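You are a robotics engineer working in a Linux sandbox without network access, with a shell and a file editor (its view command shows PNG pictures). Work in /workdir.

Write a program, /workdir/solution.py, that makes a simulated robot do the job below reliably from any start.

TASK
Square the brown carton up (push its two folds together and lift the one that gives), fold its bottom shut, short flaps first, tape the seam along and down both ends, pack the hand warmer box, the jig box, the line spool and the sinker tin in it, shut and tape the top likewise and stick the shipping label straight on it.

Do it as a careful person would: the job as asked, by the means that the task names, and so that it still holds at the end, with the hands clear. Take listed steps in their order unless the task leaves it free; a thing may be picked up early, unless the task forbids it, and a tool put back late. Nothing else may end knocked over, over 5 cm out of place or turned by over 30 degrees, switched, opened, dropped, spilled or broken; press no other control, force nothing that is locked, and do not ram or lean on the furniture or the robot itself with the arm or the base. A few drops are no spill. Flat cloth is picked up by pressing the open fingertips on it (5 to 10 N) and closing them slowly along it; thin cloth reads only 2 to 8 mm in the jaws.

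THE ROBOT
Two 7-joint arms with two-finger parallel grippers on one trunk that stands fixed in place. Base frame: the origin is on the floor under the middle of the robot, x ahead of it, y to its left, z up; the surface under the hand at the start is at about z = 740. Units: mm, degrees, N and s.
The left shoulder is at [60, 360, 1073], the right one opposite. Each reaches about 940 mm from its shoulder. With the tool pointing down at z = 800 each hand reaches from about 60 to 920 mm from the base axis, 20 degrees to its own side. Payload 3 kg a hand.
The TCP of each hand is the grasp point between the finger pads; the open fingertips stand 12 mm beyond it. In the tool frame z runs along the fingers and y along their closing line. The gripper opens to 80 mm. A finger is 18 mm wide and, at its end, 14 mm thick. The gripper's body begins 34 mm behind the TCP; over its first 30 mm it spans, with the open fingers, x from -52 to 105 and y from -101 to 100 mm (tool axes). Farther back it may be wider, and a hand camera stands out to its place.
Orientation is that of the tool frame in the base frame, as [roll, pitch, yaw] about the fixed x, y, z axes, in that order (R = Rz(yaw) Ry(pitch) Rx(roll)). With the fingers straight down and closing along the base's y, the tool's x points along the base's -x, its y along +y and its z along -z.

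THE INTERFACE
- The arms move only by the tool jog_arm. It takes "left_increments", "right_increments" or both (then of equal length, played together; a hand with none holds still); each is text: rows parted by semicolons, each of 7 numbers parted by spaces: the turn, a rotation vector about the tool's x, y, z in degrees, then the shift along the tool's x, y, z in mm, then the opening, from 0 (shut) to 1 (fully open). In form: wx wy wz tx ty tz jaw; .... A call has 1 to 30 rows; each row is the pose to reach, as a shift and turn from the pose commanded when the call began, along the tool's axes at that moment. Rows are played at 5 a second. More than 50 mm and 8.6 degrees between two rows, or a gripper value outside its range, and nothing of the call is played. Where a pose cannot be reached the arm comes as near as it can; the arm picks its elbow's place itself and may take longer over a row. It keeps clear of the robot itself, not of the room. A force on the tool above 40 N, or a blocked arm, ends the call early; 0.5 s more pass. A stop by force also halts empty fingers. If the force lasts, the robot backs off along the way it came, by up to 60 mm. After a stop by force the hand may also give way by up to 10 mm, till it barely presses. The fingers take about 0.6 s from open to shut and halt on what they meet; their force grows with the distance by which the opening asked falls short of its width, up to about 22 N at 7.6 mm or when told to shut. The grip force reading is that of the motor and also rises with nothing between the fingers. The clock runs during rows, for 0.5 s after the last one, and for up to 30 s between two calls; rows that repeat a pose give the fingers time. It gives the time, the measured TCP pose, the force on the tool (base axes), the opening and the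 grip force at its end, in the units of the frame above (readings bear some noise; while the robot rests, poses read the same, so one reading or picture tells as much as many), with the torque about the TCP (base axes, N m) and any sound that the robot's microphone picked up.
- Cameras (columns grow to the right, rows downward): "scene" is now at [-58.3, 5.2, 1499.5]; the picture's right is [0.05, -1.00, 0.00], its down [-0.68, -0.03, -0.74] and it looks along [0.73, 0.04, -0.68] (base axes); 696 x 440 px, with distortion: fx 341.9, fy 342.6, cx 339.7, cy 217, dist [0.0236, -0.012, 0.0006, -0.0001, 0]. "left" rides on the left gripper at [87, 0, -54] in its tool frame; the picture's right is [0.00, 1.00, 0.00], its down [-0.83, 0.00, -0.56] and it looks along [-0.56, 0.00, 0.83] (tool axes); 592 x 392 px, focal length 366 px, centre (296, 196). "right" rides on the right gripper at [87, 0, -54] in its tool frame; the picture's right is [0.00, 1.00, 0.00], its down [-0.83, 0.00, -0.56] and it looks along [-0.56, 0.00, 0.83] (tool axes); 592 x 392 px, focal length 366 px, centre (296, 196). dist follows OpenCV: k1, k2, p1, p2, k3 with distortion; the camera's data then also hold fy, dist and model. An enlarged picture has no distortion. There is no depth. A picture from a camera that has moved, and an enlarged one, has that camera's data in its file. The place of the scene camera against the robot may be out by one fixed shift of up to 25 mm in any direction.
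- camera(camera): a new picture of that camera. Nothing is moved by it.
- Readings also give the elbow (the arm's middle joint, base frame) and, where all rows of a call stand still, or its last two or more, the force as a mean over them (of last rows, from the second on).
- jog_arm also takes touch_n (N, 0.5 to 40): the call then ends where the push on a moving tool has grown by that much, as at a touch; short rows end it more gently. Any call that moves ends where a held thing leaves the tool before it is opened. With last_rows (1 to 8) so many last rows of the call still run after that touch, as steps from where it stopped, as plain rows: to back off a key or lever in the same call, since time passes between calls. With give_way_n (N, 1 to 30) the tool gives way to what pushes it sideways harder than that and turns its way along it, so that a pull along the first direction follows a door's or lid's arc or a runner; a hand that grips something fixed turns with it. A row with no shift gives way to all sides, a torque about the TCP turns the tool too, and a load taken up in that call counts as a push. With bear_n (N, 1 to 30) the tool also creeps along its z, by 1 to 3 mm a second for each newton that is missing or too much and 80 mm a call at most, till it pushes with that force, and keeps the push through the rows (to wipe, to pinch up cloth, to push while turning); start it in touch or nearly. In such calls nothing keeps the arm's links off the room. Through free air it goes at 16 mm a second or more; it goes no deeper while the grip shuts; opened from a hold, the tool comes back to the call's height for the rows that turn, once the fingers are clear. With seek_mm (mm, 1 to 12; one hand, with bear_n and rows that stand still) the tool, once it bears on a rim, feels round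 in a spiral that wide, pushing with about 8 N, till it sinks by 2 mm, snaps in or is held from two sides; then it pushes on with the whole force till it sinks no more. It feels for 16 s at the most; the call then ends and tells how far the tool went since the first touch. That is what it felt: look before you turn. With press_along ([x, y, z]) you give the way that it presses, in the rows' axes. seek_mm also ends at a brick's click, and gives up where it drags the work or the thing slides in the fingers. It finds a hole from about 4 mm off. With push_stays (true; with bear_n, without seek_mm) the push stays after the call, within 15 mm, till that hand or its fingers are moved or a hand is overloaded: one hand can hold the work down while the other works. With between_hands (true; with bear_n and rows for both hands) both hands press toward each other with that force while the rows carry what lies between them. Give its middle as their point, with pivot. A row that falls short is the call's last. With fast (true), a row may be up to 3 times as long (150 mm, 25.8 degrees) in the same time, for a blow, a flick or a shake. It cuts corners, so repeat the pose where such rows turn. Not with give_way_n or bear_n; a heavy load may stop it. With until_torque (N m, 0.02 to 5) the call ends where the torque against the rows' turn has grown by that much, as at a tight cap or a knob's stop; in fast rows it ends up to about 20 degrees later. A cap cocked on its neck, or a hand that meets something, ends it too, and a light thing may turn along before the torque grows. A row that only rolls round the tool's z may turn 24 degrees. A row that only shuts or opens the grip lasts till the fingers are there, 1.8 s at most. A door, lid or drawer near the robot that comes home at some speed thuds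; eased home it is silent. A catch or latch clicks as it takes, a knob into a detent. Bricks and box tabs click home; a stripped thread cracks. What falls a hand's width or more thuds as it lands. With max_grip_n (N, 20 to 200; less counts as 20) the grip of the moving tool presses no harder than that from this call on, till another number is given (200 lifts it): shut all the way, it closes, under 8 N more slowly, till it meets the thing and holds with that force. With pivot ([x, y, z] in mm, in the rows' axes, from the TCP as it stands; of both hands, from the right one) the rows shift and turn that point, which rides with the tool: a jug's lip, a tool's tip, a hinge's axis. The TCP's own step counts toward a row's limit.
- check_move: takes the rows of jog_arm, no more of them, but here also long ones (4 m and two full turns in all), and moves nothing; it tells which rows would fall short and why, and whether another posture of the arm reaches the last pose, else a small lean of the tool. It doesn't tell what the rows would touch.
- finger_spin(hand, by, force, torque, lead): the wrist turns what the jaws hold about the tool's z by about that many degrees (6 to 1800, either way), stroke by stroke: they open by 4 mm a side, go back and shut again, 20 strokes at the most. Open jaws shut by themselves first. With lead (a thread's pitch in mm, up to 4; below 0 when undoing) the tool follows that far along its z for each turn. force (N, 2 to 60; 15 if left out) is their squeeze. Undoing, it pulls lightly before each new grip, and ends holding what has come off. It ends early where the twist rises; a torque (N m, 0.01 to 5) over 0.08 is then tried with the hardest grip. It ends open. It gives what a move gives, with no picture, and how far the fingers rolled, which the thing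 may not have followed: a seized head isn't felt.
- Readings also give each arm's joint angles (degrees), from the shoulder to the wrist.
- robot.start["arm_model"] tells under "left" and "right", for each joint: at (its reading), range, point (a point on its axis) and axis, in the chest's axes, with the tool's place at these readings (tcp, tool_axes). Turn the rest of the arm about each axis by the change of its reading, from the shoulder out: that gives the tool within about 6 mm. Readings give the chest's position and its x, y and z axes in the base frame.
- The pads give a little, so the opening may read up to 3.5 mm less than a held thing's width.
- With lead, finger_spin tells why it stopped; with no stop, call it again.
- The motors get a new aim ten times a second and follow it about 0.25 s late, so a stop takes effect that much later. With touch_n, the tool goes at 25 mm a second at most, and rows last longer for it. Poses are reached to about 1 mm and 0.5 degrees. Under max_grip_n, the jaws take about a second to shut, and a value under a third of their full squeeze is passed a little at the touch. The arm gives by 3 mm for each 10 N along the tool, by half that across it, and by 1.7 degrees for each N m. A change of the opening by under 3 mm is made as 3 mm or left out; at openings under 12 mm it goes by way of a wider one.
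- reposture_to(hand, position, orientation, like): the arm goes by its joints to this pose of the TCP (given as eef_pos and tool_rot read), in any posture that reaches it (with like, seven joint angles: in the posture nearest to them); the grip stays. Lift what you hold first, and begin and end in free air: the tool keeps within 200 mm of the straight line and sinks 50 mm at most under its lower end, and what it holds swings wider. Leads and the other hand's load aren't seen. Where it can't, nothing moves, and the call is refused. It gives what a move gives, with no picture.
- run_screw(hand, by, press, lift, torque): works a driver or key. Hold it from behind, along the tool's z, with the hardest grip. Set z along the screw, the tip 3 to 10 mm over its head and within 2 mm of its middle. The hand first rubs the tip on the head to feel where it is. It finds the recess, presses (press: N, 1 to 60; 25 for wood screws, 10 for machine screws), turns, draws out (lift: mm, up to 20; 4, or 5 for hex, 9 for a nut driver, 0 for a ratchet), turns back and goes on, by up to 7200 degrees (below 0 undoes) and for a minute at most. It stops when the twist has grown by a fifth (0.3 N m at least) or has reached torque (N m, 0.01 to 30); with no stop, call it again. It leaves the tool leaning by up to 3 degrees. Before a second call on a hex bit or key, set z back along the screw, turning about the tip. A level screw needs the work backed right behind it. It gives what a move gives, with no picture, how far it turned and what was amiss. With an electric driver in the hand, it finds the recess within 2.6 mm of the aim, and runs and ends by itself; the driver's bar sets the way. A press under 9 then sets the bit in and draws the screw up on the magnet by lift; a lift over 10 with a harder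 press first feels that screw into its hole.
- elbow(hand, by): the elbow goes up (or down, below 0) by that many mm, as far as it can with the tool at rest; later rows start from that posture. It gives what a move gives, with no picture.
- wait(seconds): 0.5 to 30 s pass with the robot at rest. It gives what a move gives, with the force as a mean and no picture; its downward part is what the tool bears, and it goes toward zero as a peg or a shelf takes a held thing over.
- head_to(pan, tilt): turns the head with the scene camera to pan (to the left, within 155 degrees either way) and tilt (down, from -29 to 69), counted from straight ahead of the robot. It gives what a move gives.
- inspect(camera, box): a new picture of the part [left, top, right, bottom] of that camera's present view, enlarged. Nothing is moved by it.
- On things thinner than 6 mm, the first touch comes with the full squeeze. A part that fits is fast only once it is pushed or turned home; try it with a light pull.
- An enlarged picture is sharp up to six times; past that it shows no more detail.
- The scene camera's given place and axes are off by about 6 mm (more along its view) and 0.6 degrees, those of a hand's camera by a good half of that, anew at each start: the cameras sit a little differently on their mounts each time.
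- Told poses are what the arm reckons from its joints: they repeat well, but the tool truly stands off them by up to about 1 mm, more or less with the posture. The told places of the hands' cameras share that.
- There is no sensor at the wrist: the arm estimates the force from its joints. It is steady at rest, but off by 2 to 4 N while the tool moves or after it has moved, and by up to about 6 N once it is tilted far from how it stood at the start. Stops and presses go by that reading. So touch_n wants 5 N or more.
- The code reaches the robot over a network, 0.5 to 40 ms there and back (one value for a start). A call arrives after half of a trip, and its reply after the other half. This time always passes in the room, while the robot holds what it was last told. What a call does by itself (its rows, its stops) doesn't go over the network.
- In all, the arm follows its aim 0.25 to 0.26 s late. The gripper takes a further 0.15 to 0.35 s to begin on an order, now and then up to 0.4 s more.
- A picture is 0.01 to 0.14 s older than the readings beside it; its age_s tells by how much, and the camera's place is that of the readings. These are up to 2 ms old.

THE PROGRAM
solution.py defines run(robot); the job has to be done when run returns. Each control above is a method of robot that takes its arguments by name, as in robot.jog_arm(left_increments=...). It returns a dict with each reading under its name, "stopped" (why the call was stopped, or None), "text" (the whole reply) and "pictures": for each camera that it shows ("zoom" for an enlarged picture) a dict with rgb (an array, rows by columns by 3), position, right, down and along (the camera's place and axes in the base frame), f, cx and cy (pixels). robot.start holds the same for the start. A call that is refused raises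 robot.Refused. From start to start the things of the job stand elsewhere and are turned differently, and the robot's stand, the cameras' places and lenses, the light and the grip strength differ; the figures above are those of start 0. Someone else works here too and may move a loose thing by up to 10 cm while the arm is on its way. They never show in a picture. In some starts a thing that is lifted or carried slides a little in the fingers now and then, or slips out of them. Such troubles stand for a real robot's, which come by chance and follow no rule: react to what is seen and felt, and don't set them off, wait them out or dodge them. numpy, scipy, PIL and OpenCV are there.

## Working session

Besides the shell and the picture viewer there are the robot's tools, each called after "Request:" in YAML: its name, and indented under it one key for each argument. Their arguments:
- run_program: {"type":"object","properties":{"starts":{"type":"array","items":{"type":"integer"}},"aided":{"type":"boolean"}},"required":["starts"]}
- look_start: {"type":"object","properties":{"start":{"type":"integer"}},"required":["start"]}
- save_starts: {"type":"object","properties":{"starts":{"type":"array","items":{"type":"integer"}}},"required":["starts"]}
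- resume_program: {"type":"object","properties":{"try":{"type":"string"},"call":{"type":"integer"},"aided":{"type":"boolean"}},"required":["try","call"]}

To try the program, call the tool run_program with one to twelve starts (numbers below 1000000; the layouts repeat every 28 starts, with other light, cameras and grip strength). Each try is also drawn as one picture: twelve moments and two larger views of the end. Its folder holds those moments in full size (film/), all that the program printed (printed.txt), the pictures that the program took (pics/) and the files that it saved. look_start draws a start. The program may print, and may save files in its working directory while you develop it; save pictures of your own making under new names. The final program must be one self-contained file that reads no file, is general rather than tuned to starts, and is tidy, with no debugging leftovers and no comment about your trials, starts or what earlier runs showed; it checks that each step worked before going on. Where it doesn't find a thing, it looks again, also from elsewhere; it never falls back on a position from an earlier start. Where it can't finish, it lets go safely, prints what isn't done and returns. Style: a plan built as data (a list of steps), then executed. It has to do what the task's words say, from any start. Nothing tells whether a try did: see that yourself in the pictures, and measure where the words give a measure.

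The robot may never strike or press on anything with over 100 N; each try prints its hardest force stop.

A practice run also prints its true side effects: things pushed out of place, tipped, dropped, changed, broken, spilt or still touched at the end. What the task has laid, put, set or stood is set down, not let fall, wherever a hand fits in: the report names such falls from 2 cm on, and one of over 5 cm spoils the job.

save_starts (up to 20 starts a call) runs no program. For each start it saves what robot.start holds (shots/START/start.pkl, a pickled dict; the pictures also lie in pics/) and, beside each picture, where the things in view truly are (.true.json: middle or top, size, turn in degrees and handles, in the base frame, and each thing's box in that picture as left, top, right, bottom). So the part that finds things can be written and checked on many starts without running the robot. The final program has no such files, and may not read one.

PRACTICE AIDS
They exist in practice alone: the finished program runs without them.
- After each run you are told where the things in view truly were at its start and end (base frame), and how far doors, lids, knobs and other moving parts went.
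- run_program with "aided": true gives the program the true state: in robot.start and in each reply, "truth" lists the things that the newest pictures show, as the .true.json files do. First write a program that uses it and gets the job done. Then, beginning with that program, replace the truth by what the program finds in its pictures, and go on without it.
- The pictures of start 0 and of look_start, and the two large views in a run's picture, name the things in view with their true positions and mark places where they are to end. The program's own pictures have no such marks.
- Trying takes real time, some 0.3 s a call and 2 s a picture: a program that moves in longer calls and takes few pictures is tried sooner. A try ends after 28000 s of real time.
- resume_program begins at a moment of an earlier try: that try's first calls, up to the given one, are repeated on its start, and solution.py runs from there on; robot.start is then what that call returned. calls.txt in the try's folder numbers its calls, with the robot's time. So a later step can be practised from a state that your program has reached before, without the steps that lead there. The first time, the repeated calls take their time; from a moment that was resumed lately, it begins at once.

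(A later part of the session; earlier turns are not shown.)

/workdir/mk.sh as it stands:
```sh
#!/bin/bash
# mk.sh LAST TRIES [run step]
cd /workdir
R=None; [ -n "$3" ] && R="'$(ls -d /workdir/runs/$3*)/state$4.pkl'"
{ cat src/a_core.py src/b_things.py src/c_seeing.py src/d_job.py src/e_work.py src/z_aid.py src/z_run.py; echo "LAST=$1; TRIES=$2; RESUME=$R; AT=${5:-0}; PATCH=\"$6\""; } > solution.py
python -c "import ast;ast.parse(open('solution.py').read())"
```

View /workdir/runs/112_start142/film.png

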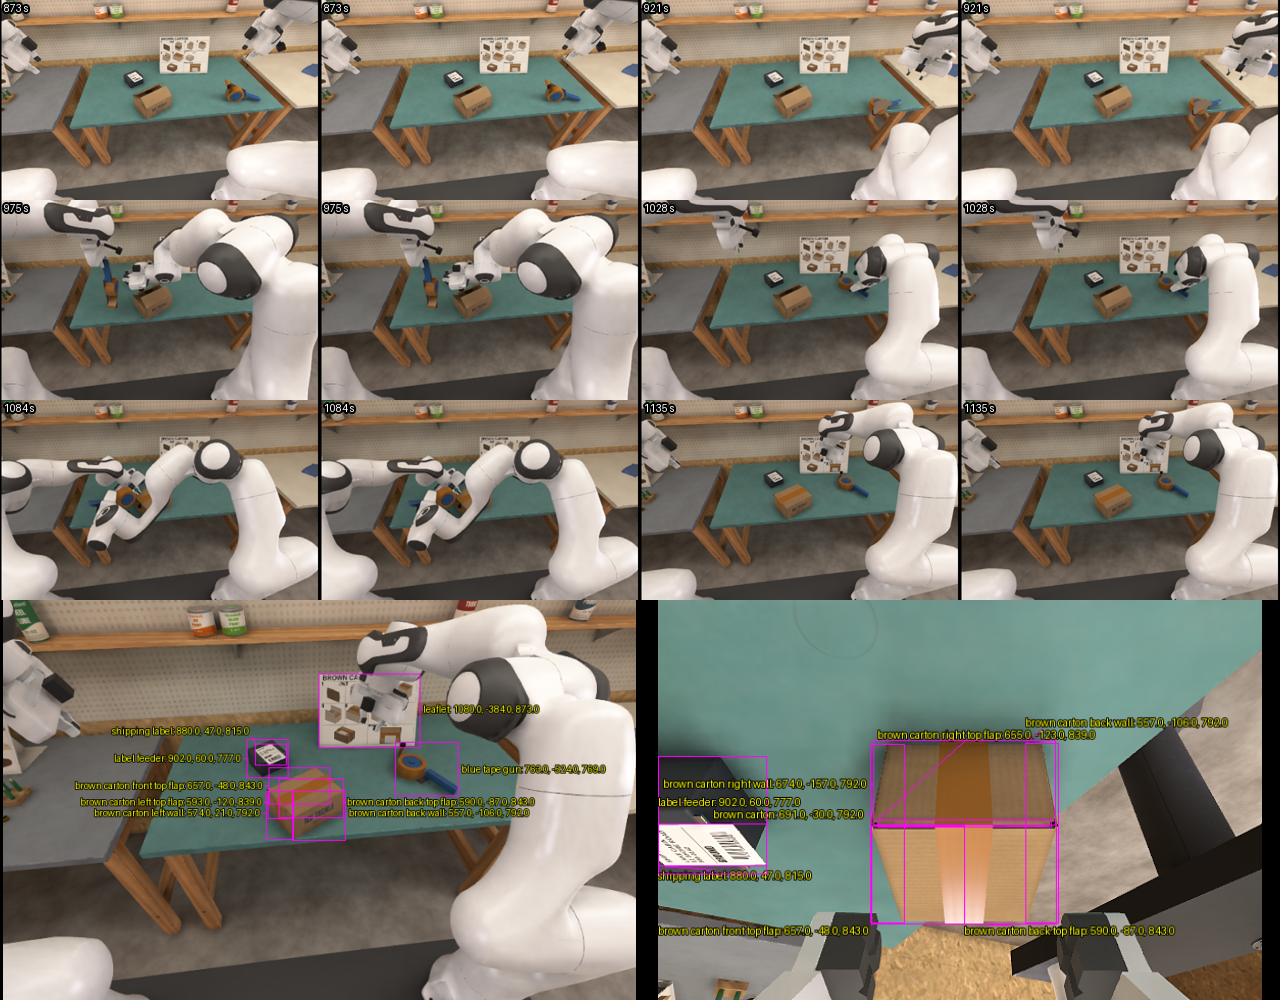

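```bash
cd /workdir && sed -n 436,462p src/b_things.py && cat runs/112_start142/printed.txt | tail -20; cat src/d_job.py
```

```text
            {hand: [at(end, 25, -20), at(end, 25, 110)], "step": 15}]


def topple_script(hand, middle, thickness, way, side):
    """Takes a thing that stands on its edge by its top, leans it over that way and lets go with its foot down."""
    def leaning(angle, up):
        turn = rot(np.cross(Z, way), angle)
        return Pose(foot + turn @ (start.p - foot) + Z * up, turn @ start.R, 0.0)
    aside, foot = np.cross(Z, way) * side, vec(*middle[:2], TABLE) + way * thickness / 2
    start = Pose(middle + Z * (middle[2] - TABLE - 8), frame(-Z * cosd(15) - aside * sind(15), x=aside), 1.0)
    end, jaw = leaning(42, 2), min(1.0, (thickness + 24) / 80)
    return [{hand: [start.raised(90)]}, {hand: [start], "touch": 12}, {hand: [start.opened(0.0)] * 4},
            {hand: [leaning(0, 10), leaning(21, 14), end.raised(8), end], "step": 6, "turn": 4},
            {hand: [end.opened(jaw)] * 4}, {hand: [end.opened(jaw).backed(50)], "step": 8},
            {hand: [end.opened(jaw).backed(60).raised(90)]}]


def draw_script(hand, top, shift, yaw, lean):
    """Presses on a thing's top with the shut fingers and draws it over the table."""
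    R = rot(Z, yaw) @ rot(Y, lean) @ DOWN
    start = Pose(top - R @ vec(-9 * np.sign(R[2, 0]), 0, 12), R, 0.0)
    end = start.moved(shift)
    return [{hand: [start.backed(120).raised(30)]}, {hand: [start.backed(60).raised(8), start.raised(8)], "touch": 12},
            {hand: [start.raised(-2.5)], "step": 3}, {hand: [end.raised(-2.5)], "step": 6},
            {hand: [end.raised(12)], "step": 6}, {hand: [end.backed(120).raised(30)]}]


rests 2 40729/0.81/0.05 47606/0.86/0.03 60933/0.89/0.00 31712/0.80/0.09 topple [-696. -676.   17.   -4.]
rests 3 19812/0.35/0.00 10732/0.25/0.01 11654/0.34/0.03 32501/0.63/0.00 drift 2 1.5 -0.8 -0.0 -0.3 -0.3 -0.4 -0.1 -5.7 -0.2 cccoff 0/49 -0/48 17@507 snap; 

# ---------------------------------------------------------------- knowing where things are

class Form(NamedTuple):
    """How the carton is: its middle's height, its corners' angle and its upper flaps' angles."""
    z: float
    corner: float = 90.0
    long: float = 0.0
    short: float = 0.0


FLAT = Form(LYING, 2.0)
TABLE_MIDDLE = vec(720, -180, TABLE)


class Bench:
    """The things on the table, kept up to date by looking."""

    def __init__(self, robot):
        self.mover = Mover(robot)
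        self.eyes = Eyes(self.mover)
        self.table = None
        self.spots, self.tipped = {}, {}
        self.carton, self.form, self.flaps = None, FLAT, np.zeros(4)
        self.expected, self.heading_for, self.extent = FLAT, None, None

    def on_table(self, point):
        """How far a point is from the table's edges."""
        return cv2.pointPolygonTest(self.table, (float(point[0]), float(point[1])), True)

    @staticmethod
    def boxes(name, spot):
        if name in ITEMS:
            return item_boxes(ITEMS[name], spot)
        return {GUN: gun_boxes, FEEDER: feeder_boxes, LABEL: label_boxes}[name](spot)

    def note(self, name, spot):
        self.spots[name], boxes = spot, self.boxes(name, spot)
        if name in self.tipped:
            turn = yawed(spot.yaw) @ self.tipped[name].rest @ yawed(-spot.yaw)
            middle = spot.level(KINDS[name].z).p
            boxes = [Box(spot.p + turn @ (box.centre - middle), turn @ box.R, box.half) for box in boxes]
        self.mover.obstacles[name] = boxes

    def forget(self, name):
        for known in (self.spots, self.tipped, self.mover.obstacles):
            known.pop(name, None)

    def in_sight(self, name, point, view):
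        """Whether a point is on the table, and not behind one of the things that have many colours."""
        ray = np.linspace(point, view.p, 200)
        return self.on_table(point) > 0 and all(
            box.distance(ray).all() for key in {LEAFLET, GUN, CARTON} - {name}
            for box in self.mover.obstacles.get(key, ()))

    def patches(self, name, views):
        """Places that have a thing's colour, the largest of each view first."""
        kind = self.tipped.get(name, KINDS[name])
        return [point for view in views for point in view.blobs(kind.looks.own, kind.z + kind.patches[0, 2], 150)[:20]
                if self.in_sight(name, point, view)]

    def candidates(self, name, views):
        """Places where a thing shows: where it was, or else near a patch of its colour."""
        kind = self.tipped.get(name, KINDS[name])
        if name in self.spots:
            yield fit_kind(views, kind, [self.spots[name]], 0.15)
        if name == LABEL:
            feeder = self.spots[FEEDER]
            yield fit_kind(views, kind, [Spot(feeder.p - heading(feeder.yaw + turn) * 31, feeder.yaw + turn)
                                         for turn in kind.turns], 0.2)
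            return
        for point in self.patches(name, views)[:5]:
            spot = fit_kind(views, kind, kind.guesses(point), 0.2)
            if spot and any(self.in_sight(name, spot.p, view) for view in views):
                yield spot

    def locate(self, name, views):
        """Notes where a thing is; False if the views don't show it."""
        for spot in filter(None, self.candidates(name, views)):
            if name != LABEL or math.dist(spot.p[:2], self.spots[FEEDER].p[:2]) < 50:
                before, period = self.spots.get(name, spot).yaw, self.tipped.get(name, KINDS[name]).turns.stop
                self.note(name, spot._replace(yaw=before + wrap(spot.yaw - before, period)))
                return True
        return False

    def look_from(self, hand, target, yaw, distance, slants=(15, 30, 45)):
        """Takes a hand's camera to where it sees a point, as near to the asked way as the arm allows."""
        poses = [look_pose(target, yaw + turn, distance, slant)
                 for turn in (0, 25, -25, 50, -50, 80, -80) for slant in slants]
        margins = []
        for pose in poses:
            room = gap_to(placed(self.mover.tool_balls(hand), pose.p, pose.R), self.mover.boxes())
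            margins.append(min(self.mover.choose(**{hand: [pose]})[0], room - 25))
            if margins[-1] > 10:
                break
        self.mover.begin(**{hand: [poses[int(np.argmax(margins))]]})
        return self.eyes.whole(hand)

    def outlooks(self):
        """Views of the table from the head, from the hands at its sides, and from the hands above it."""
        self.mover.park(*HANDS)
        yield [self.eyes.zoom("scene", TABLE_MIDDLE, 480)]
        yield [*map(self.eyes.whole, HANDS)]
        for y in (200, 0, -250, -550):
            hand = HANDS[y < -100]
            for x in (760, 560):
                with contextlib.suppress(NoWay):
                    yield [self.look_from(hand, vec(x, y, TABLE), 0, 450)]

    def find(self, name):
        """Searches the table for a thing's colour, and looks closely at what has it."""
        for views in self.outlooks():
            for point in self.patches(name, views)[:2]:
                with contextlib.suppress(NoWay):
                    if self.examine(name, point):
                        return
        raise Trouble("the %s is nowhere to be seen" % name)

    def examine(self, name, point):
        """Tells from three sides whether a thing is near a point, and how it rests there."""
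        views = self.eyes.look(point, 300, ["scene"])
        views += [self.look_from(HANDS[int(point[1] < -100)], point, yaw, 360, (25, 40))
                  for yaw in (50, -50) + 4 * self.mover.whim(2)]
        if name == LABEL:
            return self.locate(name, views)
        points = [point] + [near for near in self.patches(name, views) if math.dist(near, point) < 170][:4]
        kinds = rests(name)
        fits = [fit_rigid(views, kind, kind.guesses(*points)) for kind in kinds]
        best = int(np.argmax([likeness(views, kind, fits[k]) * (1 if k else 1.03) for k, kind in enumerate(kinds)]))
        if DEV: print('rests',best,*['%.0f/%.2f/%.2f'%(likeness(views,k,f),*f[2:]) for k,f in zip(kinds,fits)],end=' ')
        if fits[best].wrong > 0.12 or fits[best].seen < 0.2:
            return False
        self.forget(name)
        if best:
            self.tipped[name] = kinds[best]
        self.note(name, Spot(vec(*fits[best].values[:2], kinds[best].z), wrap(fits[best].values[2])))
        return True

    def glance(self):
        """Notes the things that have been moved since they were last seen."""
        views = [self.eyes.zoom("scene", TABLE_MIDDLE, 480)]
        for name, spot in list(self.spots.items()):
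            if self.locate(name, views) and np.linalg.norm(self.spots[name].p - spot.p) < 8:
                self.note(name, spot)

    def fit_carton(self, views, form, spots, firm=0.0):
        flaps = self.flaps if form == self.form else [form.long, form.short] * 2
        loose = form.z != LYING and form.long < 80
        stiffness = (firm, firm, firm, 5 if form.z == LYING else 200) + (15 if loose else 2000,) * 4
        return fit(views, CARD, lambda values: carton_model(form.z, values),
                   [(*spot.p[:2], spot.yaw, form.corner, *flaps) for spot in spots],
                   (5, 5, 2, 2, 5, 5, 5, 5), 1.5, stiffness)

    def note_carton(self, form, values):
        x, y, yaw, corner, *flaps = values
        self.carton = Spot(vec(x, y, form.z), wrap(yaw - 100, 180) + 100)
        self.form, self.flaps = form._replace(corner=corner), vec(*flaps)
        self.expected = self.form
        self.block_carton(form.z, values)

    def block_carton(self, z, values):
        """Keeps the arms off the carton; between spread flaps they may come down to its rim."""
        solids = carton_model(z, values)
        self.extent = box_round(np.concatenate(solids), yawed(values[2]))
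        flaps = [box_round(flap, frame(flap[2] - flap[0], x=flap[1] - flap[0])) for flap in solids[1::3]]
        walls = box_round(np.concatenate(solids[::3]), yawed(values[2]))
        self.mover.obstacles[CARTON] = [walls, *flaps] if max(values[4:]) < -20 else [self.extent]

    def expect(self, form, spot=None):
        """Tells what the next move is to make of the carton."""
        self.expected, self.heading_for = form, (spot or self.carton).level(form.z)

    def arrive(self):
        """Takes it that the move did so, till the next look."""
        spot, form = self.heading_for, self.expected
        self.block_carton(form.z, (*spot.p[:2], spot.yaw, form.corner, *[form.long, form.short] * 2))

    def see_carton(self):
        """Measures the carton, with the hands out of the way, as it was or as it was to become."""
        self.mover.park(*HANDS)
        spots = [self.heading_for, self.carton]
        views = self.eyes.look((spots[0].p + spots[1].p) / 2 + Z * 30, 260)
        if not self.settle_carton(views, spots):
            views = [self.eyes.zoom("scene", TABLE_MIDDLE, 480), *map(self.eyes.whole, HANDS)]
            spots = [Spot(point + heading(yaw) * 75 * cosd(self.form.corner), yaw)
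                     for point in views[0].blobs(CARD.own, TABLE + 50, 15000) if self.on_table(point) > 0
                     for yaw in range(10, 190, 15)]
            if not (spots and self.settle_carton(views, spots)):
                raise Trouble("the carton isn't as it should be")
        return views

    def settle_carton(self, views, spots):
        """Notes the carton if it shows near one of the spots."""
        found, form = max(((self.fit_carton(views, form, spots), form) for form in {self.form, self.expected}),
                          key=lambda pair: pair[0].score)
        if DEV: self.mover.robot.say('fit %.0f %.2f %.3f'%found[1:])
        if found.wrong > 0.05 or found.seen < 0.5:
            return False
        self.note_carton(form, found.values)
        self.heading_for = self.carton
        return True

    def carton_unmoved(self):
        views = self.eyes.look(self.carton.p + Z * 30, 260)
        x, y, yaw, *_ = self.fit_carton(views, self.form, [self.carton], 30).values
        return math.dist((x, y), self.carton.p[:2]) < 9 and abs(yaw - self.carton.yaw) < 4

    def find_flat_carton(self, views):
        guesses = [Spot(point + heading(yaw) * 75, yaw) for point in views[0].blobs(CARD.own, TABLE, 20000)
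                   if self.on_table(point) > 50 for yaw in (70, 90, 110)]
        found = guesses and self.fit_carton(views, FLAT, guesses)
        if found and found.wrong < 0.05 and found.seen > 0.6:
            self.note_carton(FLAT, found.values)
            self.heading_for = self.carton
        return self.carton is not None

    def survey(self):
        """Finds everything, and learns how the cameras truly sit from seeing it from several sides."""
        mover, eyes = self.mover, self.eyes
        mover.obstacles["unseen"] = [standing_box(TABLE_MIDDLE, 0, 700, 1400, 90),
                                     standing_box(TABLE_MIDDLE + X * 360, 0, 300, 1400, 380)]
        mover.park(*HANDS)
        eyes.turn_head(-6, 44)
        views = [eyes.zoom("scene", TABLE_MIDDLE, 480)]
        self.table, mover.obstacles[LEAFLET] = table_outline(views[0]), leaflet_box(views[0])
        if not (self.find_flat_carton(views) or any(map(self.find_flat_carton, self.outlooks()))):
            raise Trouble("the carton is nowhere to be seen")
        for name in KINDS:
            if not self.locate(name, views):
                self.find(name)
        del mover.obstacles["unseen"]
        items = np.mean([self.spots[name].p for name in ITEMS], 0)
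        flat, gun = self.carton.at(-75).copy(), self.spots[GUN].p
        flat[2] = TABLE
        views += [eyes.zoom("scene", point, 220) for point in (items, flat, gun)]
        for hand, target, yaws in (("left", 0.7 * items + 0.3 * flat, (60, -80)),
                                   ("right", 0.8 * flat + 0.2 * items, (80, -60)), ("right", gun, (0,))):
            views += [self.look_from(hand, target, yaw, 400) for yaw in yaws]
            if hand == "left":
                mover.park(hand)
        eyes.errors.update(camera_errors([(view, *seen) for view in views for seen in self.sightings(view)]))
        for view in views:
            view.correct(eyes.errors[view.camera])
        self.table, mover.obstacles[LEAFLET] = table_outline(views[0]), leaflet_box(views[0])
        self.note_carton(FLAT, self.fit_carton(views, FLAT, [self.carton]).values)
        for name, spot in list(self.spots.items()):
            if not self.locate(name, [view for view in views if view.shows(spot.p, 30)]):
                self.find(name)

    def sightings(self, view):
        """Names and seeming places of the things that a view shows well."""
        for name, spot in self.spots.items():
            corners = np.vstack([box.corners() for box in self.boxes(name, spot)])
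            if name != FEEDER and all(view.shows(corner) for corner in corners):
                seen = fit_kind([view], KINDS[name], [spot])
                if seen:
                    yield name, seen.p
        if np.mean([view.shows(corner) for corner in flat_box(self.carton).corners()]) > 0.7:
            found = self.fit_carton([view], FLAT, [self.carton])
            if found.wrong < 0.05:
                yield CARTON, vec(*found.values[:2], TABLE + 5)
```

```bash
cd /workdir && sed -n 395,480p runs/108_start144/calls.txt | cut -c1-170; cat runs/108_start144/printed.txt | head; ls runs/109_start144 | head -40; cat dev/pf.py
```

```text
395 673.6 s jog_arm
396 674.5 s jog_arm
397 676.4 s reposture_to
398 676.4 s camera
399 678.2 s reposture_to
400 680.0 s reposture_to
401 681.7 s reposture_to
402 681.7 s inspect
403 681.8 s inspect
404 681.8 s inspect
405 684.2 s jog_arm
406 686.1 s reposture_to
407 688.0 s reposture_to
408 688.0 s camera
409 689.4 s jog_arm
410 689.4 s camera
411 690.6 s jog_arm
412 692.1 s reposture_to
413 693.7 s reposture_to
414 693.7 s camera
415 695.1 s jog_arm
416 695.1 s camera
417 697.5 s jog_arm
418 698.2 s jog_arm
419 700.1 s jog_arm
420 702.2 s jog_arm
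421 704.7 s jog_arm
422 707.0 s jog_arm
423 709.1 s reposture_to
424 711.0 s reposture_to
425 711.0 s inspect
426 711.1 s inspect
427 711.1 s inspect
428 711.6 s inspect
429 714.8 s reposture_to
430 716.6 s reposture_to
431 716.6 s camera
432 719.1 s jog_arm
433 720.9 s reposture_to
434 722.6 s reposture_to
435 724.3 s reposture_to
436 726.1 s reposture_to
437 727.8 s reposture_to
438 727.8 s inspect
439 727.9 s inspect
440 727.9 s inspect
441 733.9 s jog_arm
442 736.9 s jog_arm
443 739.6 s jog_arm
444 741.5 s reposture_to
445 743.3 s reposture_to
446 745.0 s reposture_to
447 745.0 s inspect
448 745.1 s inspect
449 745.1 s inspect
450 749.7 s jog_arm
451 751.6 s reposture_to
452 753.4 s reposture_to
453 755.3 s reposture_to
454 761.2 s jog_arm
455 762.5 s jog_arm
456 767.0 s jog_arm
457 768.2 s jog_arm
458 769.3 s jog_arm
459 769.3 s inspect
460 771.0 s reposture_to
461 771.0 s camera
462 772.9 s reposture_to
463 774.8 s reposture_to
464 774.8 s camera
465 778.9 s reposture_to
466 780.7 s reposture_to
467 786.6 s jog_arm
468 788.0 s jog_arm
469 792.5 s jog_arm
470 793.6 s jog_arm
471 794.8 s jog_arm
472 794.8 s inspect
473 796.5 s reposture_to
474 796.5 s camera
475 798.4 s reposture_to
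476 800.3 s reposture_to
477 800.3 s camera
478 804.9 s reposture_to
479 806.8 s reposture_to
480 812.7 s jog_arm
pack the line spool: the fingers missed the line spool
pack the line spool: the line spool can't be taken
pack the line spool: the line spool can't be taken
pack the line spool: the fingers missed the line spool
pack the sinker tin: stopped in row 4 (left hand): the held thing left the tool; the commanded pose is now the measured one
tape the top: stopped in row 4 (right hand): the held thing left the tool; the commanded pose is now the measured one
The carton is packed, taped and labelled.
calls.txt
film
film.png
log.txt
pics
printed.txt
solution.py
state0.pkl
state1.pkl
state10.pkl
state11.pkl
state12.pkl
state13.pkl
state14.pkl
state15.pkl
state16.pkl
state17.pkl
state18.pkl
state19.pkl
state2.pkl
state3.pkl
state4.pkl
state5.pkl
state6.pkl
state7.pkl
state8.pkl
state9.pkl
import sys,glob,re
from PIL import Image, ImageDraw
# pf.py rundir call... : pictures of a final-build try at those calls (calls.txt)
d=glob.glob('/workdir/runs/%s*'%sys.argv[1])[0]
calls=[int(l.split()[0]) for l in open(d+'/calls.txt') if re.search('inspect|camera',l)]
fs=sorted(glob.glob(d+'/pics/*.png'),key=lambda f:int(f.split('/')[-1].split('_')[0]))
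want=[int(a) for a in sys.argv[2:]]
W=Image.new('RGB',(1500,350*((len(want)+2)//3)))
for n,c in enumerate(want):
    k=min(range(len(calls)),key=lambda k:abs(calls[k]-c)); f=fs[k-len(calls)]
    i=Image.open(f).convert('RGB'); i.thumbnail((500,350)); ImageDraw.Draw(i).text((4,4),'%d %s'%(calls[k],f.split('/')[-1]),fill='yellow')
    W.paste(i,(500*(n%3),350*(n//3)))
W.save('/workdir/pics/m.png')
```

```bash
cd /workdir && python dev/pf.py 108_start144 408 416 447 461 464 474 477 530 600; cat src/z_run.py; grep -n "def shove_off" -A32 src/e_work.py
```

```text
import pickle,traceback,time,os
TN={GUN:'blue tape gun'}
class Dev(Job):
    def note(s,name,spot):
        Job.note(s,name,spot); t=s.mover.robot.now.get(TN.get(name,name)) if "now" in s.mover.robot.__dict__ else None
        if t: s.mover.robot.say('SEEN',name,(spot.p-t['centre']).round(1),round(wrap(spot.yaw-t['yaw']-90*(name in(LABEL,FEEDER)),KINDS[name].turns.stop),1))
    def note_carton(s,form,values):
        Job.note_carton(s,form,values); T=s.mover.robot.recent(); e=''
        t=T.get('brown carton')
        if t:
            o=vec(*t['centre']); a=Spot(o,t['yaw']%180)
            if form.z!=LYING: o=o+a.across*76.75*np.sign((s.carton.p-o)@a.across)
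            e='err %s %.1f'%((s.carton.p-o)[:2].round(1),wrap(s.carton.yaw-a.yaw,180))
        msg='  C %s %s'%(' '.join('%.0f'%v for v in values),e)+' '+angles(T)
        s.mover.robot.say(msg)
    def see_carton(s):
        s.lv=Job.see_carton(s); return s.lv
    def bare_places(s):
        b=Job.bare_places(s); v=s.lv[0]; o=[]
        for a in (-60,60):
            xs=np.arange(-60,61.); sat=np.array([v.saturation([s.carton.at(a+d,x,53) for d in (-4,0,4)]) for x in xs]); m=sat>np.percentile(sat,20)+.14
            o.append('%.0f/%d'%(xs[m].mean(),m.sum()) if m.any() else '-')
        print('off',*o,end=' '); return b
KEEP=('table','spots','carton','form','flaps','expected','heading_for','site','gun_home','reserved','held','grasp','extent','gun_at_home','label_hold','label_laid','packed','tipped')
def dump(v):
    if isinstance(v,tuple) and hasattr(v,'_fields'): return ('NT',type(v).__name__,[dump(x) for x in v])
    if isinstance(v,dict): return {k:dump(x) for k,x in v.items()}
    if isinstance(v,list): return [dump(x) for x in v]
    return v
def undump(v):
    if isinstance(v,tuple) and len(v)==3 and isinstance(v[0],str) and v[0]=='NT': return globals()[v[1]](*[undump(x) for x in v[2]])
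    if isinstance(v,dict): return {k:undump(x) for k,x in v.items()}
    if isinstance(v,list): return [undump(x) for x in v]
    return v
def run(robot):
    global ATTEMPTS; ATTEMPTS=TRIES
    r=Log(robot); first=0
    if RESUME:
        S=undump(pickle.load(open(RESUME,'rb'))); first=S['k']; r.n=S['n']
        r.start=dict(robot.start,pictures=S['pics'])
    job=Dev(r); job.mover.job=job; r.job=job
    if RESUME:
        for a in ('carton','heading_for'):
            if S['job'][a] and S['job'][a].p[2]==794: S['job'][a]=S['job'][a].level(UPRIGHT)
        for a in ('form','expected'):
            if S['job'][a].z==794: S['job'][a]=S['job'][a]._replace(z=UPRIGHT)
        job.__dict__.update({a:b for a,b in S['job'].items() if b is not None}); job.mover.obstacles=S['obs']; job.mover.load=S['load']; job.mover.aim=S['aim']; job.eyes.errors=S['err']
        if job.carton: job.block_carton(job.form.z,(*job.carton.p[:2],job.carton.yaw,job.form.corner,*job.flaps))
        if AT:
            r.n=abs(AT); job.mover.aim={h:job.mover.measured(h).opened(min(1,job.mover.gap(h)/80)) for h in HANDS}
        job.eyes.frames['scene']=View('scene',S['head'],None); job.eyes.frames['scene'].correct(S['err']['scene']); r.head=S['head']
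        exec(PATCH)
    for k,(title,action,*args) in enumerate(PLAN):
        if k<first: continue
        pickle.dump(dump(dict(k=k,n=r.n,job={a:getattr(job,a,None) for a in KEEP},obs=job.mover.obstacles,load=job.mover.load,aim=job.mover.aim,err=job.eyes.errors,pics=r.start['pictures'],head=r.head)),open('state%d.pkl'%k,'wb'))
        if k>LAST: break
        r.say('STEP',k,title); t0=time.time(); n0=r.n
        try:
            if AT>0 and k==first: job.recover()
            if not job.carry_out(title,action,*args):
                if GIVEUP: job.give_up()
                return
        except Exception: print(traceback.format_exc()[-700:]); return
        print('%d@%d'%(k,n0),*sorted(set(h[7:].replace('a ','') for h in job.mover.heard)),*([job.site.p[:2],round(job.site.yaw)] if k==1 else []),end='; '); job.mover.heard.clear()
_play=Mover.play
def _p(s,rows,touch):
    r=_play(s,rows,touch); j=getattr(s,'job',None)
    if j and j.held['right']==GUN and 'right' in rows and GUNLOG:
        c=j.carton; f=lambda h:(h.p+h.R@j.grasp.R.T@(ROLLER-j.grasp.p)-c.at(up=53))@np.column_stack([c.along,c.across,Z])
        F=s.force('right')@np.column_stack([c.along,c.across,Z])
        if np.linalg.norm(f(s.aim['right']))<170: print('   ro',f(s.measured('right')).round().astype(int),'aim',f(s.aim['right']).round().astype(int),'F',F.round().astype(int),'g',s.gap('right'),*[l[7:] for l in s.last['text'].split('\n') if l.startswith('heard')])
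    return r
Mover.play=_p
GUNLOG=False; GIVEUP=False
DEV=True
566:    def shove_off(self, name):
567-        """Takes the open carton away from a thing that lies by its flaps; False if it isn't moved."""
568-        def gap(spot):
569-            return min(carton_box(spot).distance(self.spots[name].p), 150)
570-
571-        if not self.stands_open() or gap(self.carton) > 115:
572-            return False
573-        ends = [self.carton._replace(p=self.carton.p + heading(self.carton.yaw + turn) * length)
574-                for length in (50, 90, 130, 170) for turn in range(0, 360, 90)]
575-        return self.shove(sorted((end for end in ends if gap(end) > gap(self.carton) + 20), key=gap, reverse=True))
576-
577-    def centre(self, script_for=None, load=None):
578-        """Takes the carton back to its site if it has strayed, unless the script has room and reach as it is."""
579-        site = self.site.level(self.form.z)
580-        strayed = max(math.dist(self.carton.p, site.p) / 22, abs(self.carton.yaw - site.yaw) / 8)
581-        if strayed < 0.5:
582-            return
583-        if script_for and strayed < 2 and self.on_table(self.carton.p) > 70:
584-            script, self.mover.load["right"] = script_for(self.carton), load
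585-            margin, self.mover.load["right"] = self.margin(script), None
586-            if gap_to(sweep(script), self.fixtures()) > 6 and margin > 3:
587-                return
588-        if self.form.z == INVERTED and self.flaps.max() < 25:
589-            if self.margin(carry_script(self.carton, site)) > -4:
590-                self.make_room(carried(self.carton, site))
591-                self.rework(lambda carton: carry_script(carton, site), spot=site)
592-        elif self.stands_open():
593-            for way in (site.along, site.across, site.along):
594-                shift = (site.p - self.carton.p) @ way
595-                if abs(shift) > 20:
596-                    self.shove([site._replace(p=self.carton.p + way * shift)])
597-        elif self.slide_leans(site)[0] > -4:
598-            self.slide(site)
```

View /workdir/pics/m.png

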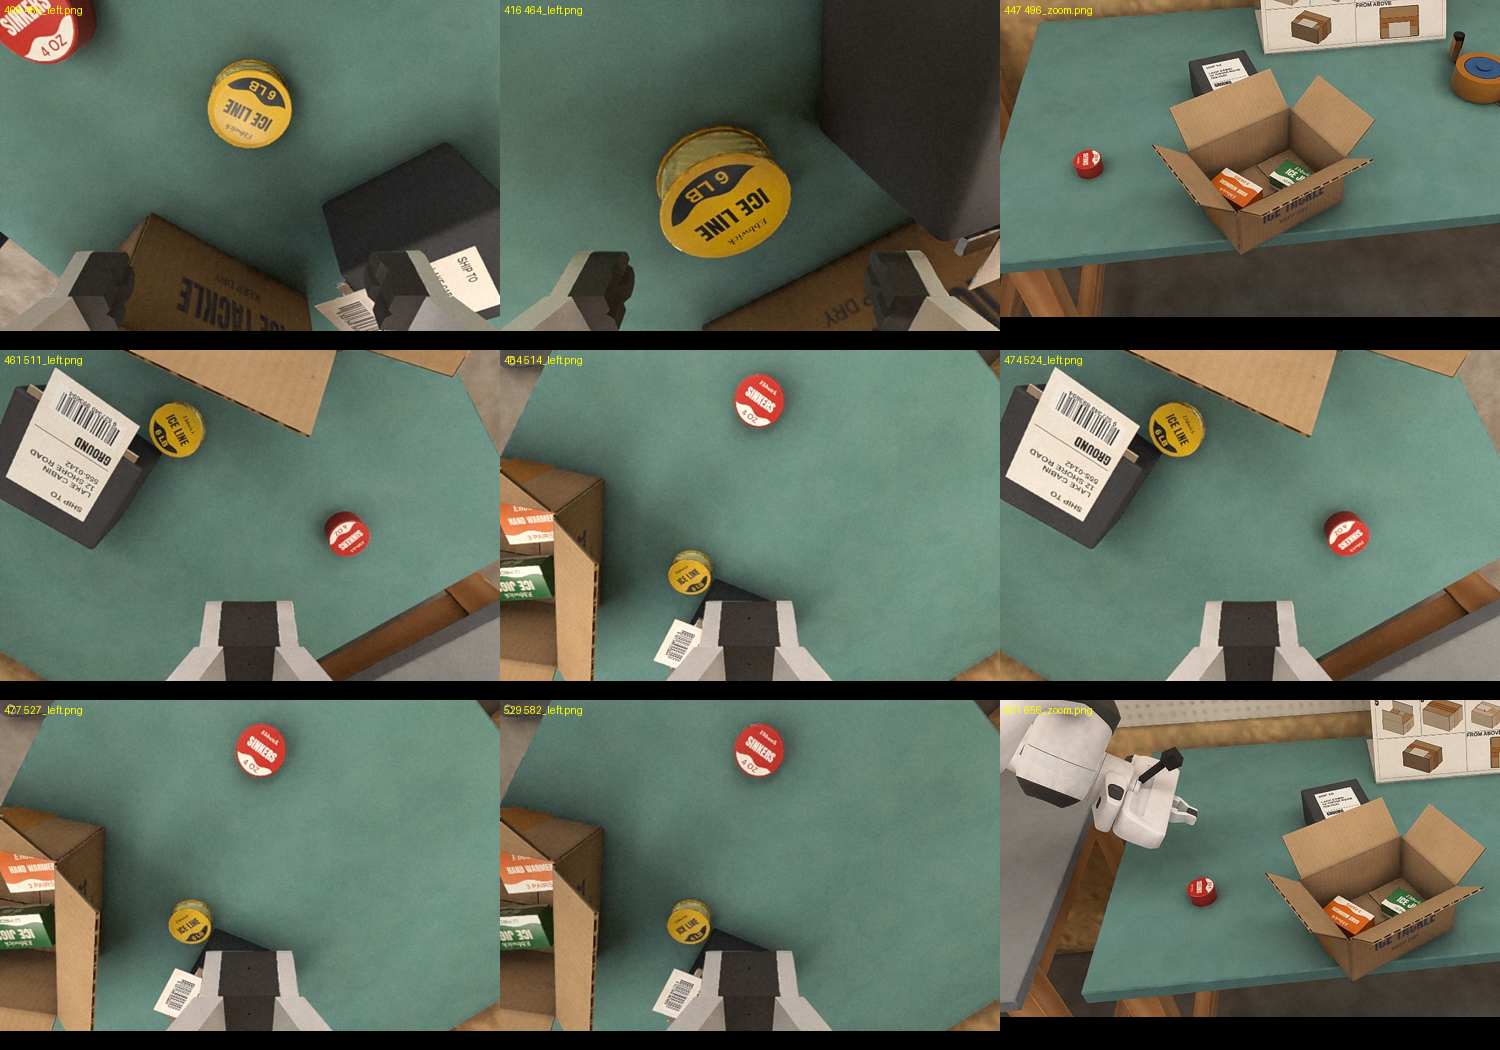

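```bash
cd /workdir && cp src/e_work.py /tmp/e_work.bak && cp src/b_things.py /tmp/b_things.bak && sed -n '/^class Mover/,$p' src/a_core.py
```

```text
class Mover:
    """Plays poses on the robot, and plans postures and free paths among known obstacles."""

    def __init__(self, robot):
        self.robot = robot
        self.last = robot.start
        self.heard = []
        self.obstacles = {}
        self.load = dict.fromkeys(HANDS)
        self.aim = {hand: self.measured(hand).opened(min(1.0, self.gap(hand) / 80)) for hand in HANDS}
        self.rng, self.variety = np.random.default_rng(0), 0.0

    def whim(self, count):
        """Chance additions to the worths of some options, so that what keeps failing is tried in other ways."""
        return self.rng.normal(0, self.variety, count)

    def measured(self, hand):
        R = Rotation.from_euler("xyz", self.last[hand + "_tool_rot"], degrees=True).as_matrix()
        return Pose(vec(*self.last[hand + "_eef_pos"]), R)

    def joints(self, hand):
        return vec(*self.last[hand + "_joint angles"])

    def force(self, hand):
        return vec(*self.last[hand + "_contact_force"])

    def gap(self, hand):
        return self.last[hand + "_finger_gap"]

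    def note(self, reply):
        self.last = reply
        self.heard += [line for line in reply["text"].split("\n") if line.startswith("heard")]

    def has_heard(self, sound):
        return any(sound in line for line in self.heard)

    def heard_last(self, sound):
        return bool(self.heard) and sound in self.heard[-1].split(",")[-1]

    def settle(self, hands):
        for hand in hands:
            self.aim[hand] = self.measured(hand).opened(self.aim[hand].jaw)

    def wait(self, seconds):
        self.note(self.robot.wait(seconds=seconds))

    def move(self, step=45, turn=8, touch=None, **ways):
        """Moves hands through their poses, in step with each other; True if a touch ended it."""
        rows = {hand: [] for hand in ways}
        reached = {hand: self.aim[hand] for hand in ways}
        for poses in zip(*ways.values()):
            legs = {hand: between(reached[hand], pose, step, turn) for hand, pose in zip(ways, poses)}
            count = max(map(len, legs.values()))
            for hand, leg in legs.items():
                rows[hand] += leg + leg[-1:] * (count - len(leg))
                reached[hand] = leg[-1]
        for first in range(0, len(rows[next(iter(ways))]), 30):
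            if self.play({hand: way[first:first + 30] for hand, way in rows.items()}, touch):
                return True
        return False

    def play(self, rows, touch):
        request = {} if touch is None else {"touch_n": touch}
        for hand, way in rows.items():
            p, R, _ = self.aim[hand]
            numbers = [[*Rotation.from_matrix(R.T @ row.R).as_rotvec(degrees=True),
                        *R.T @ (row.p - p), row.jaw] for row in way]
            request[hand + "_increments"] = "; ".join(
                " ".join("%.3f" % number for number in row) for row in numbers)
        self.note(self.robot.jog_arm(**request))
        for hand, way in rows.items():
            self.aim[hand] = way[-1]
        stopped = self.last["stopped"]
        if stopped and "as much as was asked" in stopped:
            self.settle(rows)
            return True
        if stopped:
            self.settle(HANDS if "limit" in stopped else rows)
            raise Trouble(stopped.split("(the")[0])
        for hand in rows:
            slack = 8 + 0.6 * np.linalg.norm(self.force(hand))
            measured = self.measured(hand)
            if (np.linalg.norm(measured.p - self.aim[hand].p) > slack
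                    or angle_between(measured.R, self.aim[hand].R) > 6):
                self.settle([hand])
                raise Trouble("the %s hand fell short of its pose" % hand)
        return False

    def shift(self, hand, by, **options):
        return self.move(**{hand: [self.aim[hand].moved(by)]}, **options)

    def grip(self, **jaws):
        """Sets openings and gives the fingers their time."""
        if any(self.aim[hand].jaw != jaw for hand, jaw in jaws.items()):
            self.move(**{hand: [self.aim[hand].opened(jaw)] * 4 for hand, jaw in jaws.items()})

    def boxes(self, ignore=()):
        return ROOM + [box for name, boxes in self.obstacles.items() if name not in ignore
                       for box in boxes]

    def tool_balls(self, hand, allowance=0.0):
        balls, load = hand_balls(self.aim[hand].jaw), self.load[hand]
        return balls if load is None else np.vstack([balls, load - (0, 0, 0, allowance)])

    def body(self, hand, joints=None, allowance=0.0):
        joints = self.joints(hand) if joints is None else joints
        return ARMS[hand].balls(joints, self.tool_balls(hand, allowance))

    def tracks(self, hand, poses, keep=8):
        """The best few joint tracks through poses, as (worth, margin, track)."""
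        arm = ARMS[hand]
        starts = arm.postures(poses[0])
        if not len(starts):
            return []
        tracks, miss = arm.follow(starts, poses)
        flat = tracks.reshape(-1, 7)
        centres, radii = arm.balls(flat, hand_balls(0))
        links = centres[:, :LINK_COUNT], radii[:LINK_COUNT]
        room = np.minimum(clearances(*links, self.boxes(ignore=(CARTON,))).min(-1),
                          clearances(*links, self.boxes()).min(-1) + FOLDED_AWAY)
        margin = np.minimum(arm.ease(flat), room - 5).reshape(len(starts), -1).min(1)
        margin -= np.maximum(miss - 3, 0) * 5
        worth = (np.minimum(margin, 22) + 0.15 * margin + self.whim(len(starts))
                 - 0.025 * np.abs(starts - self.joints(hand)).max(1))
        return [(worth[k], margin[k], tracks[k]) for k in np.argsort(-worth)[:keep]]

    def choose(self, **ways):
        """Margin and first postures for hands that are to pass through their poses together."""
        options = {hand: self.tracks(hand, poses, 14) for hand, poses in ways.items()}
        bodies = {hand: [self.body(hand, track, LOAD_ALLOWANCE) for _, _, track in found]
                  for hand, found in options.items()}
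        best = (-math.inf, -math.inf, None)
        for picks in itertools.product(*(range(len(found)) for found in options.values())):
            chosen = {hand: options[hand][k] for hand, k in zip(ways, picks)}
            worth = sum(option[0] for option in chosen.values())
            margin = min(option[1] for option in chosen.values())
            if len(ways) == 2:
                (first, first_radii), (second, second_radii) = (
                    bodies[hand][k] for hand, k in zip(ways, picks))
                links = slice(LINK_COUNT)
                apart = min(ball_gap(first[:, links], first_radii[links], second, second_radii).min(),
                            ball_gap(first, first_radii, second[:, links], second_radii[links]).min())
                apart -= ARMS_APART
                worth, margin = worth + min(apart, 25), min(margin, apart)
            if worth > best[0]:
                best = (worth, margin, {hand: option[2][0] for hand, option in chosen.items()})
        return best[1:]

    def path(self, hand, goal, refused):
        """A short free path to a posture that keeps away from the refused ones, or None."""
        start, boxes = self.joints(hand), self.boxes()
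        others, other_radii = self.body(other(hand))

        def gaps(joints):
            centres, radii = self.body(hand, joints)
            apart = ball_gap(centres, radii, others[0], other_radii) - 30
            ahead = centres[:, LINK_COUNT:, 0].min(1) - 150
            return np.column_stack([clearances(centres, radii, boxes), apart, ahead])

        ends = np.array([start, goal])
        room = gaps(ends)
        need = np.minimum(room, 45) - 3

        def free(first, second):
            line = joint_line(first, second)
            if any(np.abs(line - posture).max(1).min() < min(20, np.abs(ends - posture).max(1).min() - 1)
                   for posture in refused):
                return False
            away = np.stack([np.abs(line - end).max(1) for end in ends])
            allowed = np.minimum(need[:, None] + 0.7 * np.maximum(away - 6, 0)[..., None], 42)
            return bool((gaps(line) >= allowed.min(0)).all())

        if room[1, -2] < -12:
            return None
        ways = [ends] if free(start, goal) else [search_path(start, goal, free, self.rng) for _ in range(4)]
        way = min((way for way in ways if way is not None), key=lambda way: self.toll(hand, way), default=None)
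        return way if way is None or self.load[hand] is None else self.straightened(hand, way, free)

    def toll(self, hand, way):
        """How long a path is, and how far it swings a load out of the straight line or lifts it."""
        joints = np.linspace(way[:-1], way[1:], 7, axis=1).reshape(-1, 7)
        p, R = ARMS[hand].chain(joints)[-1]
        length = 3.3 * np.abs(np.diff(joints, axis=0)).max(1).sum() + np.linalg.norm(np.diff(p, axis=0), axis=1).sum()
        if self.load[hand] is None:
            return length
        load = p + R @ self.load[hand][:, :3].mean(0)
        line = np.linspace(load[0], load[-1], 60)
        aside = np.linalg.norm(load[:, None, :2] - line[:, :2], axis=2).min(1)
        stray = np.hypot(2.5 * np.maximum(aside - 20, 0), np.maximum(load[:, 2] - line[:, 2].max(), 0))
        return length + 4 * (stray.max() + stray.mean())

    def straightened(self, hand, way, free):
        """Bends a path, by small random changes, so that it carries its load low and straight."""
        way = np.vstack([way[0], *(joint_line(a, b, 35)[1:] for a, b in zip(way, way[1:]))])
        toll, places, ease = self.toll(hand, way), np.arange(len(way)), ARMS[hand].ease
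        for _ in range(200 * (len(way) - 2)):
            bump = np.exp(-((places - self.rng.uniform(0, len(way) - 1)) / self.rng.uniform(0.5, len(way) / 2)) ** 2)
            bump[[0, -1]] = 0
            bent = way + np.outer(bump, self.rng.normal(0, self.rng.uniform(1, 9), 7))
            if (self.toll(hand, bent) < toll - 3 and (ease(bent) >= np.minimum(ease(way), 12)).all()
                    and all(map(free, bent, bent[1:]))):
                way, toll = bent, self.toll(hand, bent)
        return way

    def travel(self, hand, goal):
        """Takes an arm to a posture through free air; False if there is no way."""
        refused = []
        for step in (50, 50, 25, 70, 35):
            way = self.path(hand, goal, refused)
            if way is None:
                return False
            try:
                for first, second in zip(way, way[1:]):
                    for joints in joint_line(first, second, step)[1:]:
                        self.reposture(hand, joints)
                return True
            except self.robot.Refused:
                refused.append(joints)
        return False

    def reposture(self, hand, joints):
        pose = ARMS[hand].tool(joints)
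        self.note(self.robot.reposture_to(
            hand=hand, position=pose.p.tolist(), like=joints.tolist(),
            orientation=Rotation.from_matrix(pose.R).as_euler("xyz", degrees=True).tolist()))
        self.aim[hand] = pose.opened(self.aim[hand].jaw)
        if self.last["stopped"]:
            self.settle([hand])
            raise Trouble(self.last["stopped"].split("(the")[0])

    def park(self, *hands):
        """Takes arms out to their own sides, clear of the head's view, their cameras on the work."""
        for hand in hands + hands[:-1]:
            pose = look_pose(vec(620, -40, 820), 70 * ARMS[hand].side, 680, 54)
            if np.linalg.norm(self.aim[hand].p - pose.p) > 5:
                self.travel(hand, self.choose(**{hand: [pose]})[1][hand])

    def begin(self, **ways):
        """Brings hands to their first poses, in postures from which the others can be reached."""
        margin, postures = self.choose(**ways)
        if margin < -8:
            raise NoWay("the poses are out of reach")
        self.grip(**{hand: poses[0].jaw for hand, poses in ways.items() if poses[0].jaw is not None})
        for hand, goal in postures.items():
            if not self.travel(hand, goal):
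                self.park(other(hand))
                if not self.travel(hand, goal):
                    raise NoWay("there is no free way for the %s hand" % hand)
        for hand, poses in ways.items():
            if np.linalg.norm(self.aim[hand].p - poses[0].p) > 1:
                if not self.travel(hand, postures[hand]):
                    raise NoWay("there is no free way for the %s hand" % hand)

    def perform(self, script, ready=False):
        """Plays a script: a list of dicts, each the arguments of a move, or a wait."""
        if not ready:
            self.begin(**outline(script))
            script = script[1:]
        for line in script:
            if "wait" in line:
                self.wait(line["wait"])
            elif self.move(**line):
                raise Trouble("a hand ran into something")


def outline(script):
    """A few poses of each hand that stand for a script; its first line holds the first poses."""
    ways = {hand: list(poses) for hand, poses in script[0].items()}
    for line in script[1:]:
        count = max(len(line.get(hand, ())) for hand in HANDS)
        for k in sorted({round(k) for k in np.linspace(0, count - 1, 2 + count // 4)} if count else ()):
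            for hand, way in ways.items():
                way.append(line[hand][k] if hand in line else way[-1])
    return ways


def sweep(script):
    """The balls that the hands pass through in a script."""
    return np.vstack([placed(hand_balls(pose.jaw), pose.p, pose.R)
                      for line in script for hand in HANDS for pose in line.get(hand, ())])


def footprint(box):
    """Low balls that cover the ground under a box."""
    spans = [np.linspace(-half, half, int(half / 12) + 2) for half in box.half[:2] - 10]
    points = box.centre + np.array(list(itertools.product(*spans, [0]))) @ box.R.T
    return np.column_stack([points[:, :2], np.tile((TABLE + 15, 14), (len(points), 1))])
```

```bash
cd /workdir && sed -n '/    def recover/,/    def give_up/p' src/e_work.py; grep -n "^ATTEMPTS" src/*.py; ./mk.sh 13 1 109_start144 13 450 "job.forget('line spool'); job.cramped.add('line spool')"
```

```text
    def recover(self):
        self.clear_hands()
        if self.carton and self.site:
            self.see_carton()
            self.glance()
            for name in {*ITEMS, GUN} & {*self.held.values()}:
                self.put_down(name)
            for name in {*ITEMS, GUN} - {*self.spots, *self.packed}:
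                if name in ITEMS and self.form.z == UPRIGHT and self.is_inside(name):
                    self.packed.add(name)
                else:
                    self.find(name)

    def carry_out(self, title, action, *arguments):
        """Does one step of the plan, trying again after trouble; False if it can't be done."""
        self.slack = 0.0
        for attempt in range(ATTEMPTS):
            try:
                self.mover.variety = 2.0 * max(attempt - 1, 0)
                if attempt:
                    self.recover()
                action(self, *arguments)
                return True
            except (Trouble, self.mover.robot.Refused) as trouble:
                print("%s: %s" % (title, trouble))
                if DEV: print('   at #%d'%self.mover.robot.n); self.mover.robot.say('TROUBLE',trouble)
                self.slack += 4 * isinstance(trouble, NoRoom)
        return False

    def give_up(self):
src/e_work.py:8:ATTEMPTS = 8
```

Request:
resume_program:
  try: "108_start144"
  call: 450

```text
start 144: the program ran to its end; ended at 1033 s after 154 calls; force stops 0; side effects: hand warmer box was let fall 2 cm into its place; jig box was let fall 2 cm into its place; picture: runs/113_start144/film.png
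truly, at the start (base frame, mm): hand warmer box middle [580.0, 122.0, 757.0], turned 11.0 degrees; brown carton inside top [655.0, -225.0, 818.0], turned -90.0 degrees; jig box middle [649.0, -49.0, 753.0], turned -124.0 degrees; line spool middle [784.0, 137.0, 752.0], turned 129.0 degrees; sinker tin middle [675.0, 191.0, 754.0], turned 10.0 degrees; shipping label middle [839.0, -30.0, 815.0], turned -77.0 degrees; brown carton back bottom flap middle [611.0, -375.0, 751.0], turned to 0.0 degrees (shut 90.0, open 0.0); brown carton right bottom flap middle [615.0, -400.0, 744.0], turned to -0.0 degrees (shut 90.0, open 0.0); brown carton back wall middle [700.0, -375.0, 751.0], turned to 178.0 degrees (shut 90.0, open 0.0); brown carton front bottom flap middle [611.0, -225.0, 742.0], turned to 0.0 degrees (shut 90.0, open 0.0); brown carton left bottom flap middle [615.0, -200.0, 748.0], turned to 0.0 degrees (shut 90.0, open 0.0); brown carton left wall middle [700.0, -200.0, 748.0], turned to 2.0 degrees (shut 90.0, open 0.0); brown carton back top flap middle [789.0, -375.0, 751.0], turned to 0.0 degrees (shut 90.0, open 0.0); brown carton left top flap middle [785.0, -200.0, 748.0], turned to 0.0 degrees (shut 90.0, open 0.0); brown carton front top flap middle [789.0, -225.0, 742.0], turned to 0.0 degrees (shut 90.0, open 0.0); blue tape gun middle [808.0, -571.0, 769.0], turned 33.0 degrees
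truly, at the end (base frame, mm): brown carton middle [660.0, -38.0, 792.0], turned -64.0 degrees; hand warmer box middle [587.0, -19.0, 764.0], turned 45.0 degrees; brown carton inside top [591.0, -72.0, 748.0], turned -64.0 degrees; jig box middle [601.0, -128.0, 760.0], turned -136.0 degrees; line spool middle [769.0, 16.0, 752.0], turned 75.0 degrees; sinker tin middle [700.0, 235.0, 754.0], turned 5.0 degrees; shipping label middle [839.0, -30.0, 815.0], turned -77.0 degrees; brown carton front top flap middle [687.0, -25.0, 868.0], turned to -49.7 degrees (shut 90.0, open 0.0); brown carton left top flap middle [535.0, 43.0, 865.0], turned to -46.4 degrees (shut 90.0, open 0.0); brown carton left wall middle [547.0, 18.0, 792.0], turned to 88.6 degrees (shut 90.0, open 0.0); label feeder middle [865.0, -24.0, 777.0], turned -77.0 degrees; brown carton left bottom flap middle [565.0, -16.0, 745.0], turned to 89.8 degrees (shut 90.0, open 0.0); brown carton front bottom flap middle [626.0, -55.0, 742.0], turned to 90.1 degrees (shut 90.0, open 0.0); brown carton back top flap middle [497.0, -122.0, 867.0], turned to -51.2 degrees (shut 90.0, open 0.0); brown carton right top flap middle [650.0, -189.0, 865.0], turned to -46.7 degrees (shut 90.0, open 0.0); brown carton back wall middle [524.0, -108.0, 792.0], turned to 91.4 degrees (shut 90.0, open 0.0)
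truly, parts that move: brown carton back bottom flap turns from 90 (shut) to 0 (open) degrees: 0 at the start, -2.9 to 90.3 on the way, 90 at the end; brown carton right bottom flap turns from 90 (shut) to 0 (open) degrees: -0 at the start, -0 to 142.6 on the way, 89.8 at the end; brown carton back wall turns from 90 (shut) to 0 (open) degrees: 178 at the start, 45 to 178 on the way, 91.4 at the end; brown carton front bottom flap turns from 90 (shut) to 0 (open) degrees: 0 at the start, 0 to 90.3 on the way, 90.1 at the end; brown carton left bottom flap turns from 90 (shut) to 0 (open) degrees: 0 at the start, 0 to 142.6 on the way, 89.8 at the end; brown carton left wall turns from 90 (shut) to 0 (open) degrees: 2 at the start, 2 to 135.1 on the way, 88.6 at the end; brown carton back top flap turns from 90 (shut) to 0 (open) degrees: 0 at the start, -87.4 to 1.8 on the way, -51.2 at the end; brown carton left top flap turns from 90 (shut) to 0 (open) degrees: 0 at the start, -80.2 to 0 on the way, -46.4 at the end
rests 0 4630/0.31/0.00 3750/0.36/0.00 draw [770.  15. 752.] 2 [770.  15. 764.] [  0. 120.   0.] 9 18 23
rests 0 9131/0.59/0.00 6333/0.57/0.01 draw [770.  15. 752.] 10 [770.  15. 764.] [  0. 120.   0.] 9 18 23
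rests 0 9334/0.60/0.00 6551/0.59/0.01 draw [771.  15. 752.] 1 [771.  15. 764.] [  0. 120.   0.] 9 18 23
rests 0 9296/0.60/0.00 6513/0.58/0.01 draw [770.  16. 752.] -3 [770.  16. 764.] [  0. 120.   0.] 9 18 23
rests 0 9326/0.60/0.00 6454/0.58/0.01 draw [770.  15. 752.] 11 [770.  15. 764.] [  0. 120.   0.] 9 18 23
rests 0 9285/0.60/0.00 6421/0.58/0.01 draw [770.  16. 752.] 11 [770.  16. 764.] [  0. 120.   0.] 9 18 23
rests 0 9324/0.60/0.00 6409/0.58/0.01 draw [770.  15. 752.] 10 [770.  15. 764.] [  0. 120.   0.] 9 18 23
rests 0 9373/0.60/0.00 6451/0.59/0.01 draw [770.  16. 752.] -2 [770.  16. 764.] [  0. 120.   0.] 9 18 23
rests 0 9292/0.60/0.00 6427/0.57/0.01 draw [770.  16. 752.] -2 [770.  16. 764.] [  0. 120.   0.] 9 18 23
rests 0 9316/0.60/0.00 6381/0.58/0.01 draw [771.  16. 752.] 10 [771.  16. 764.] [  0. 120.   0.] 9 18 23
rests 0 9328/0.60/0.00 6471/0.58/0.01 pack the line spool: the line spool can't be taken
   at #604
```

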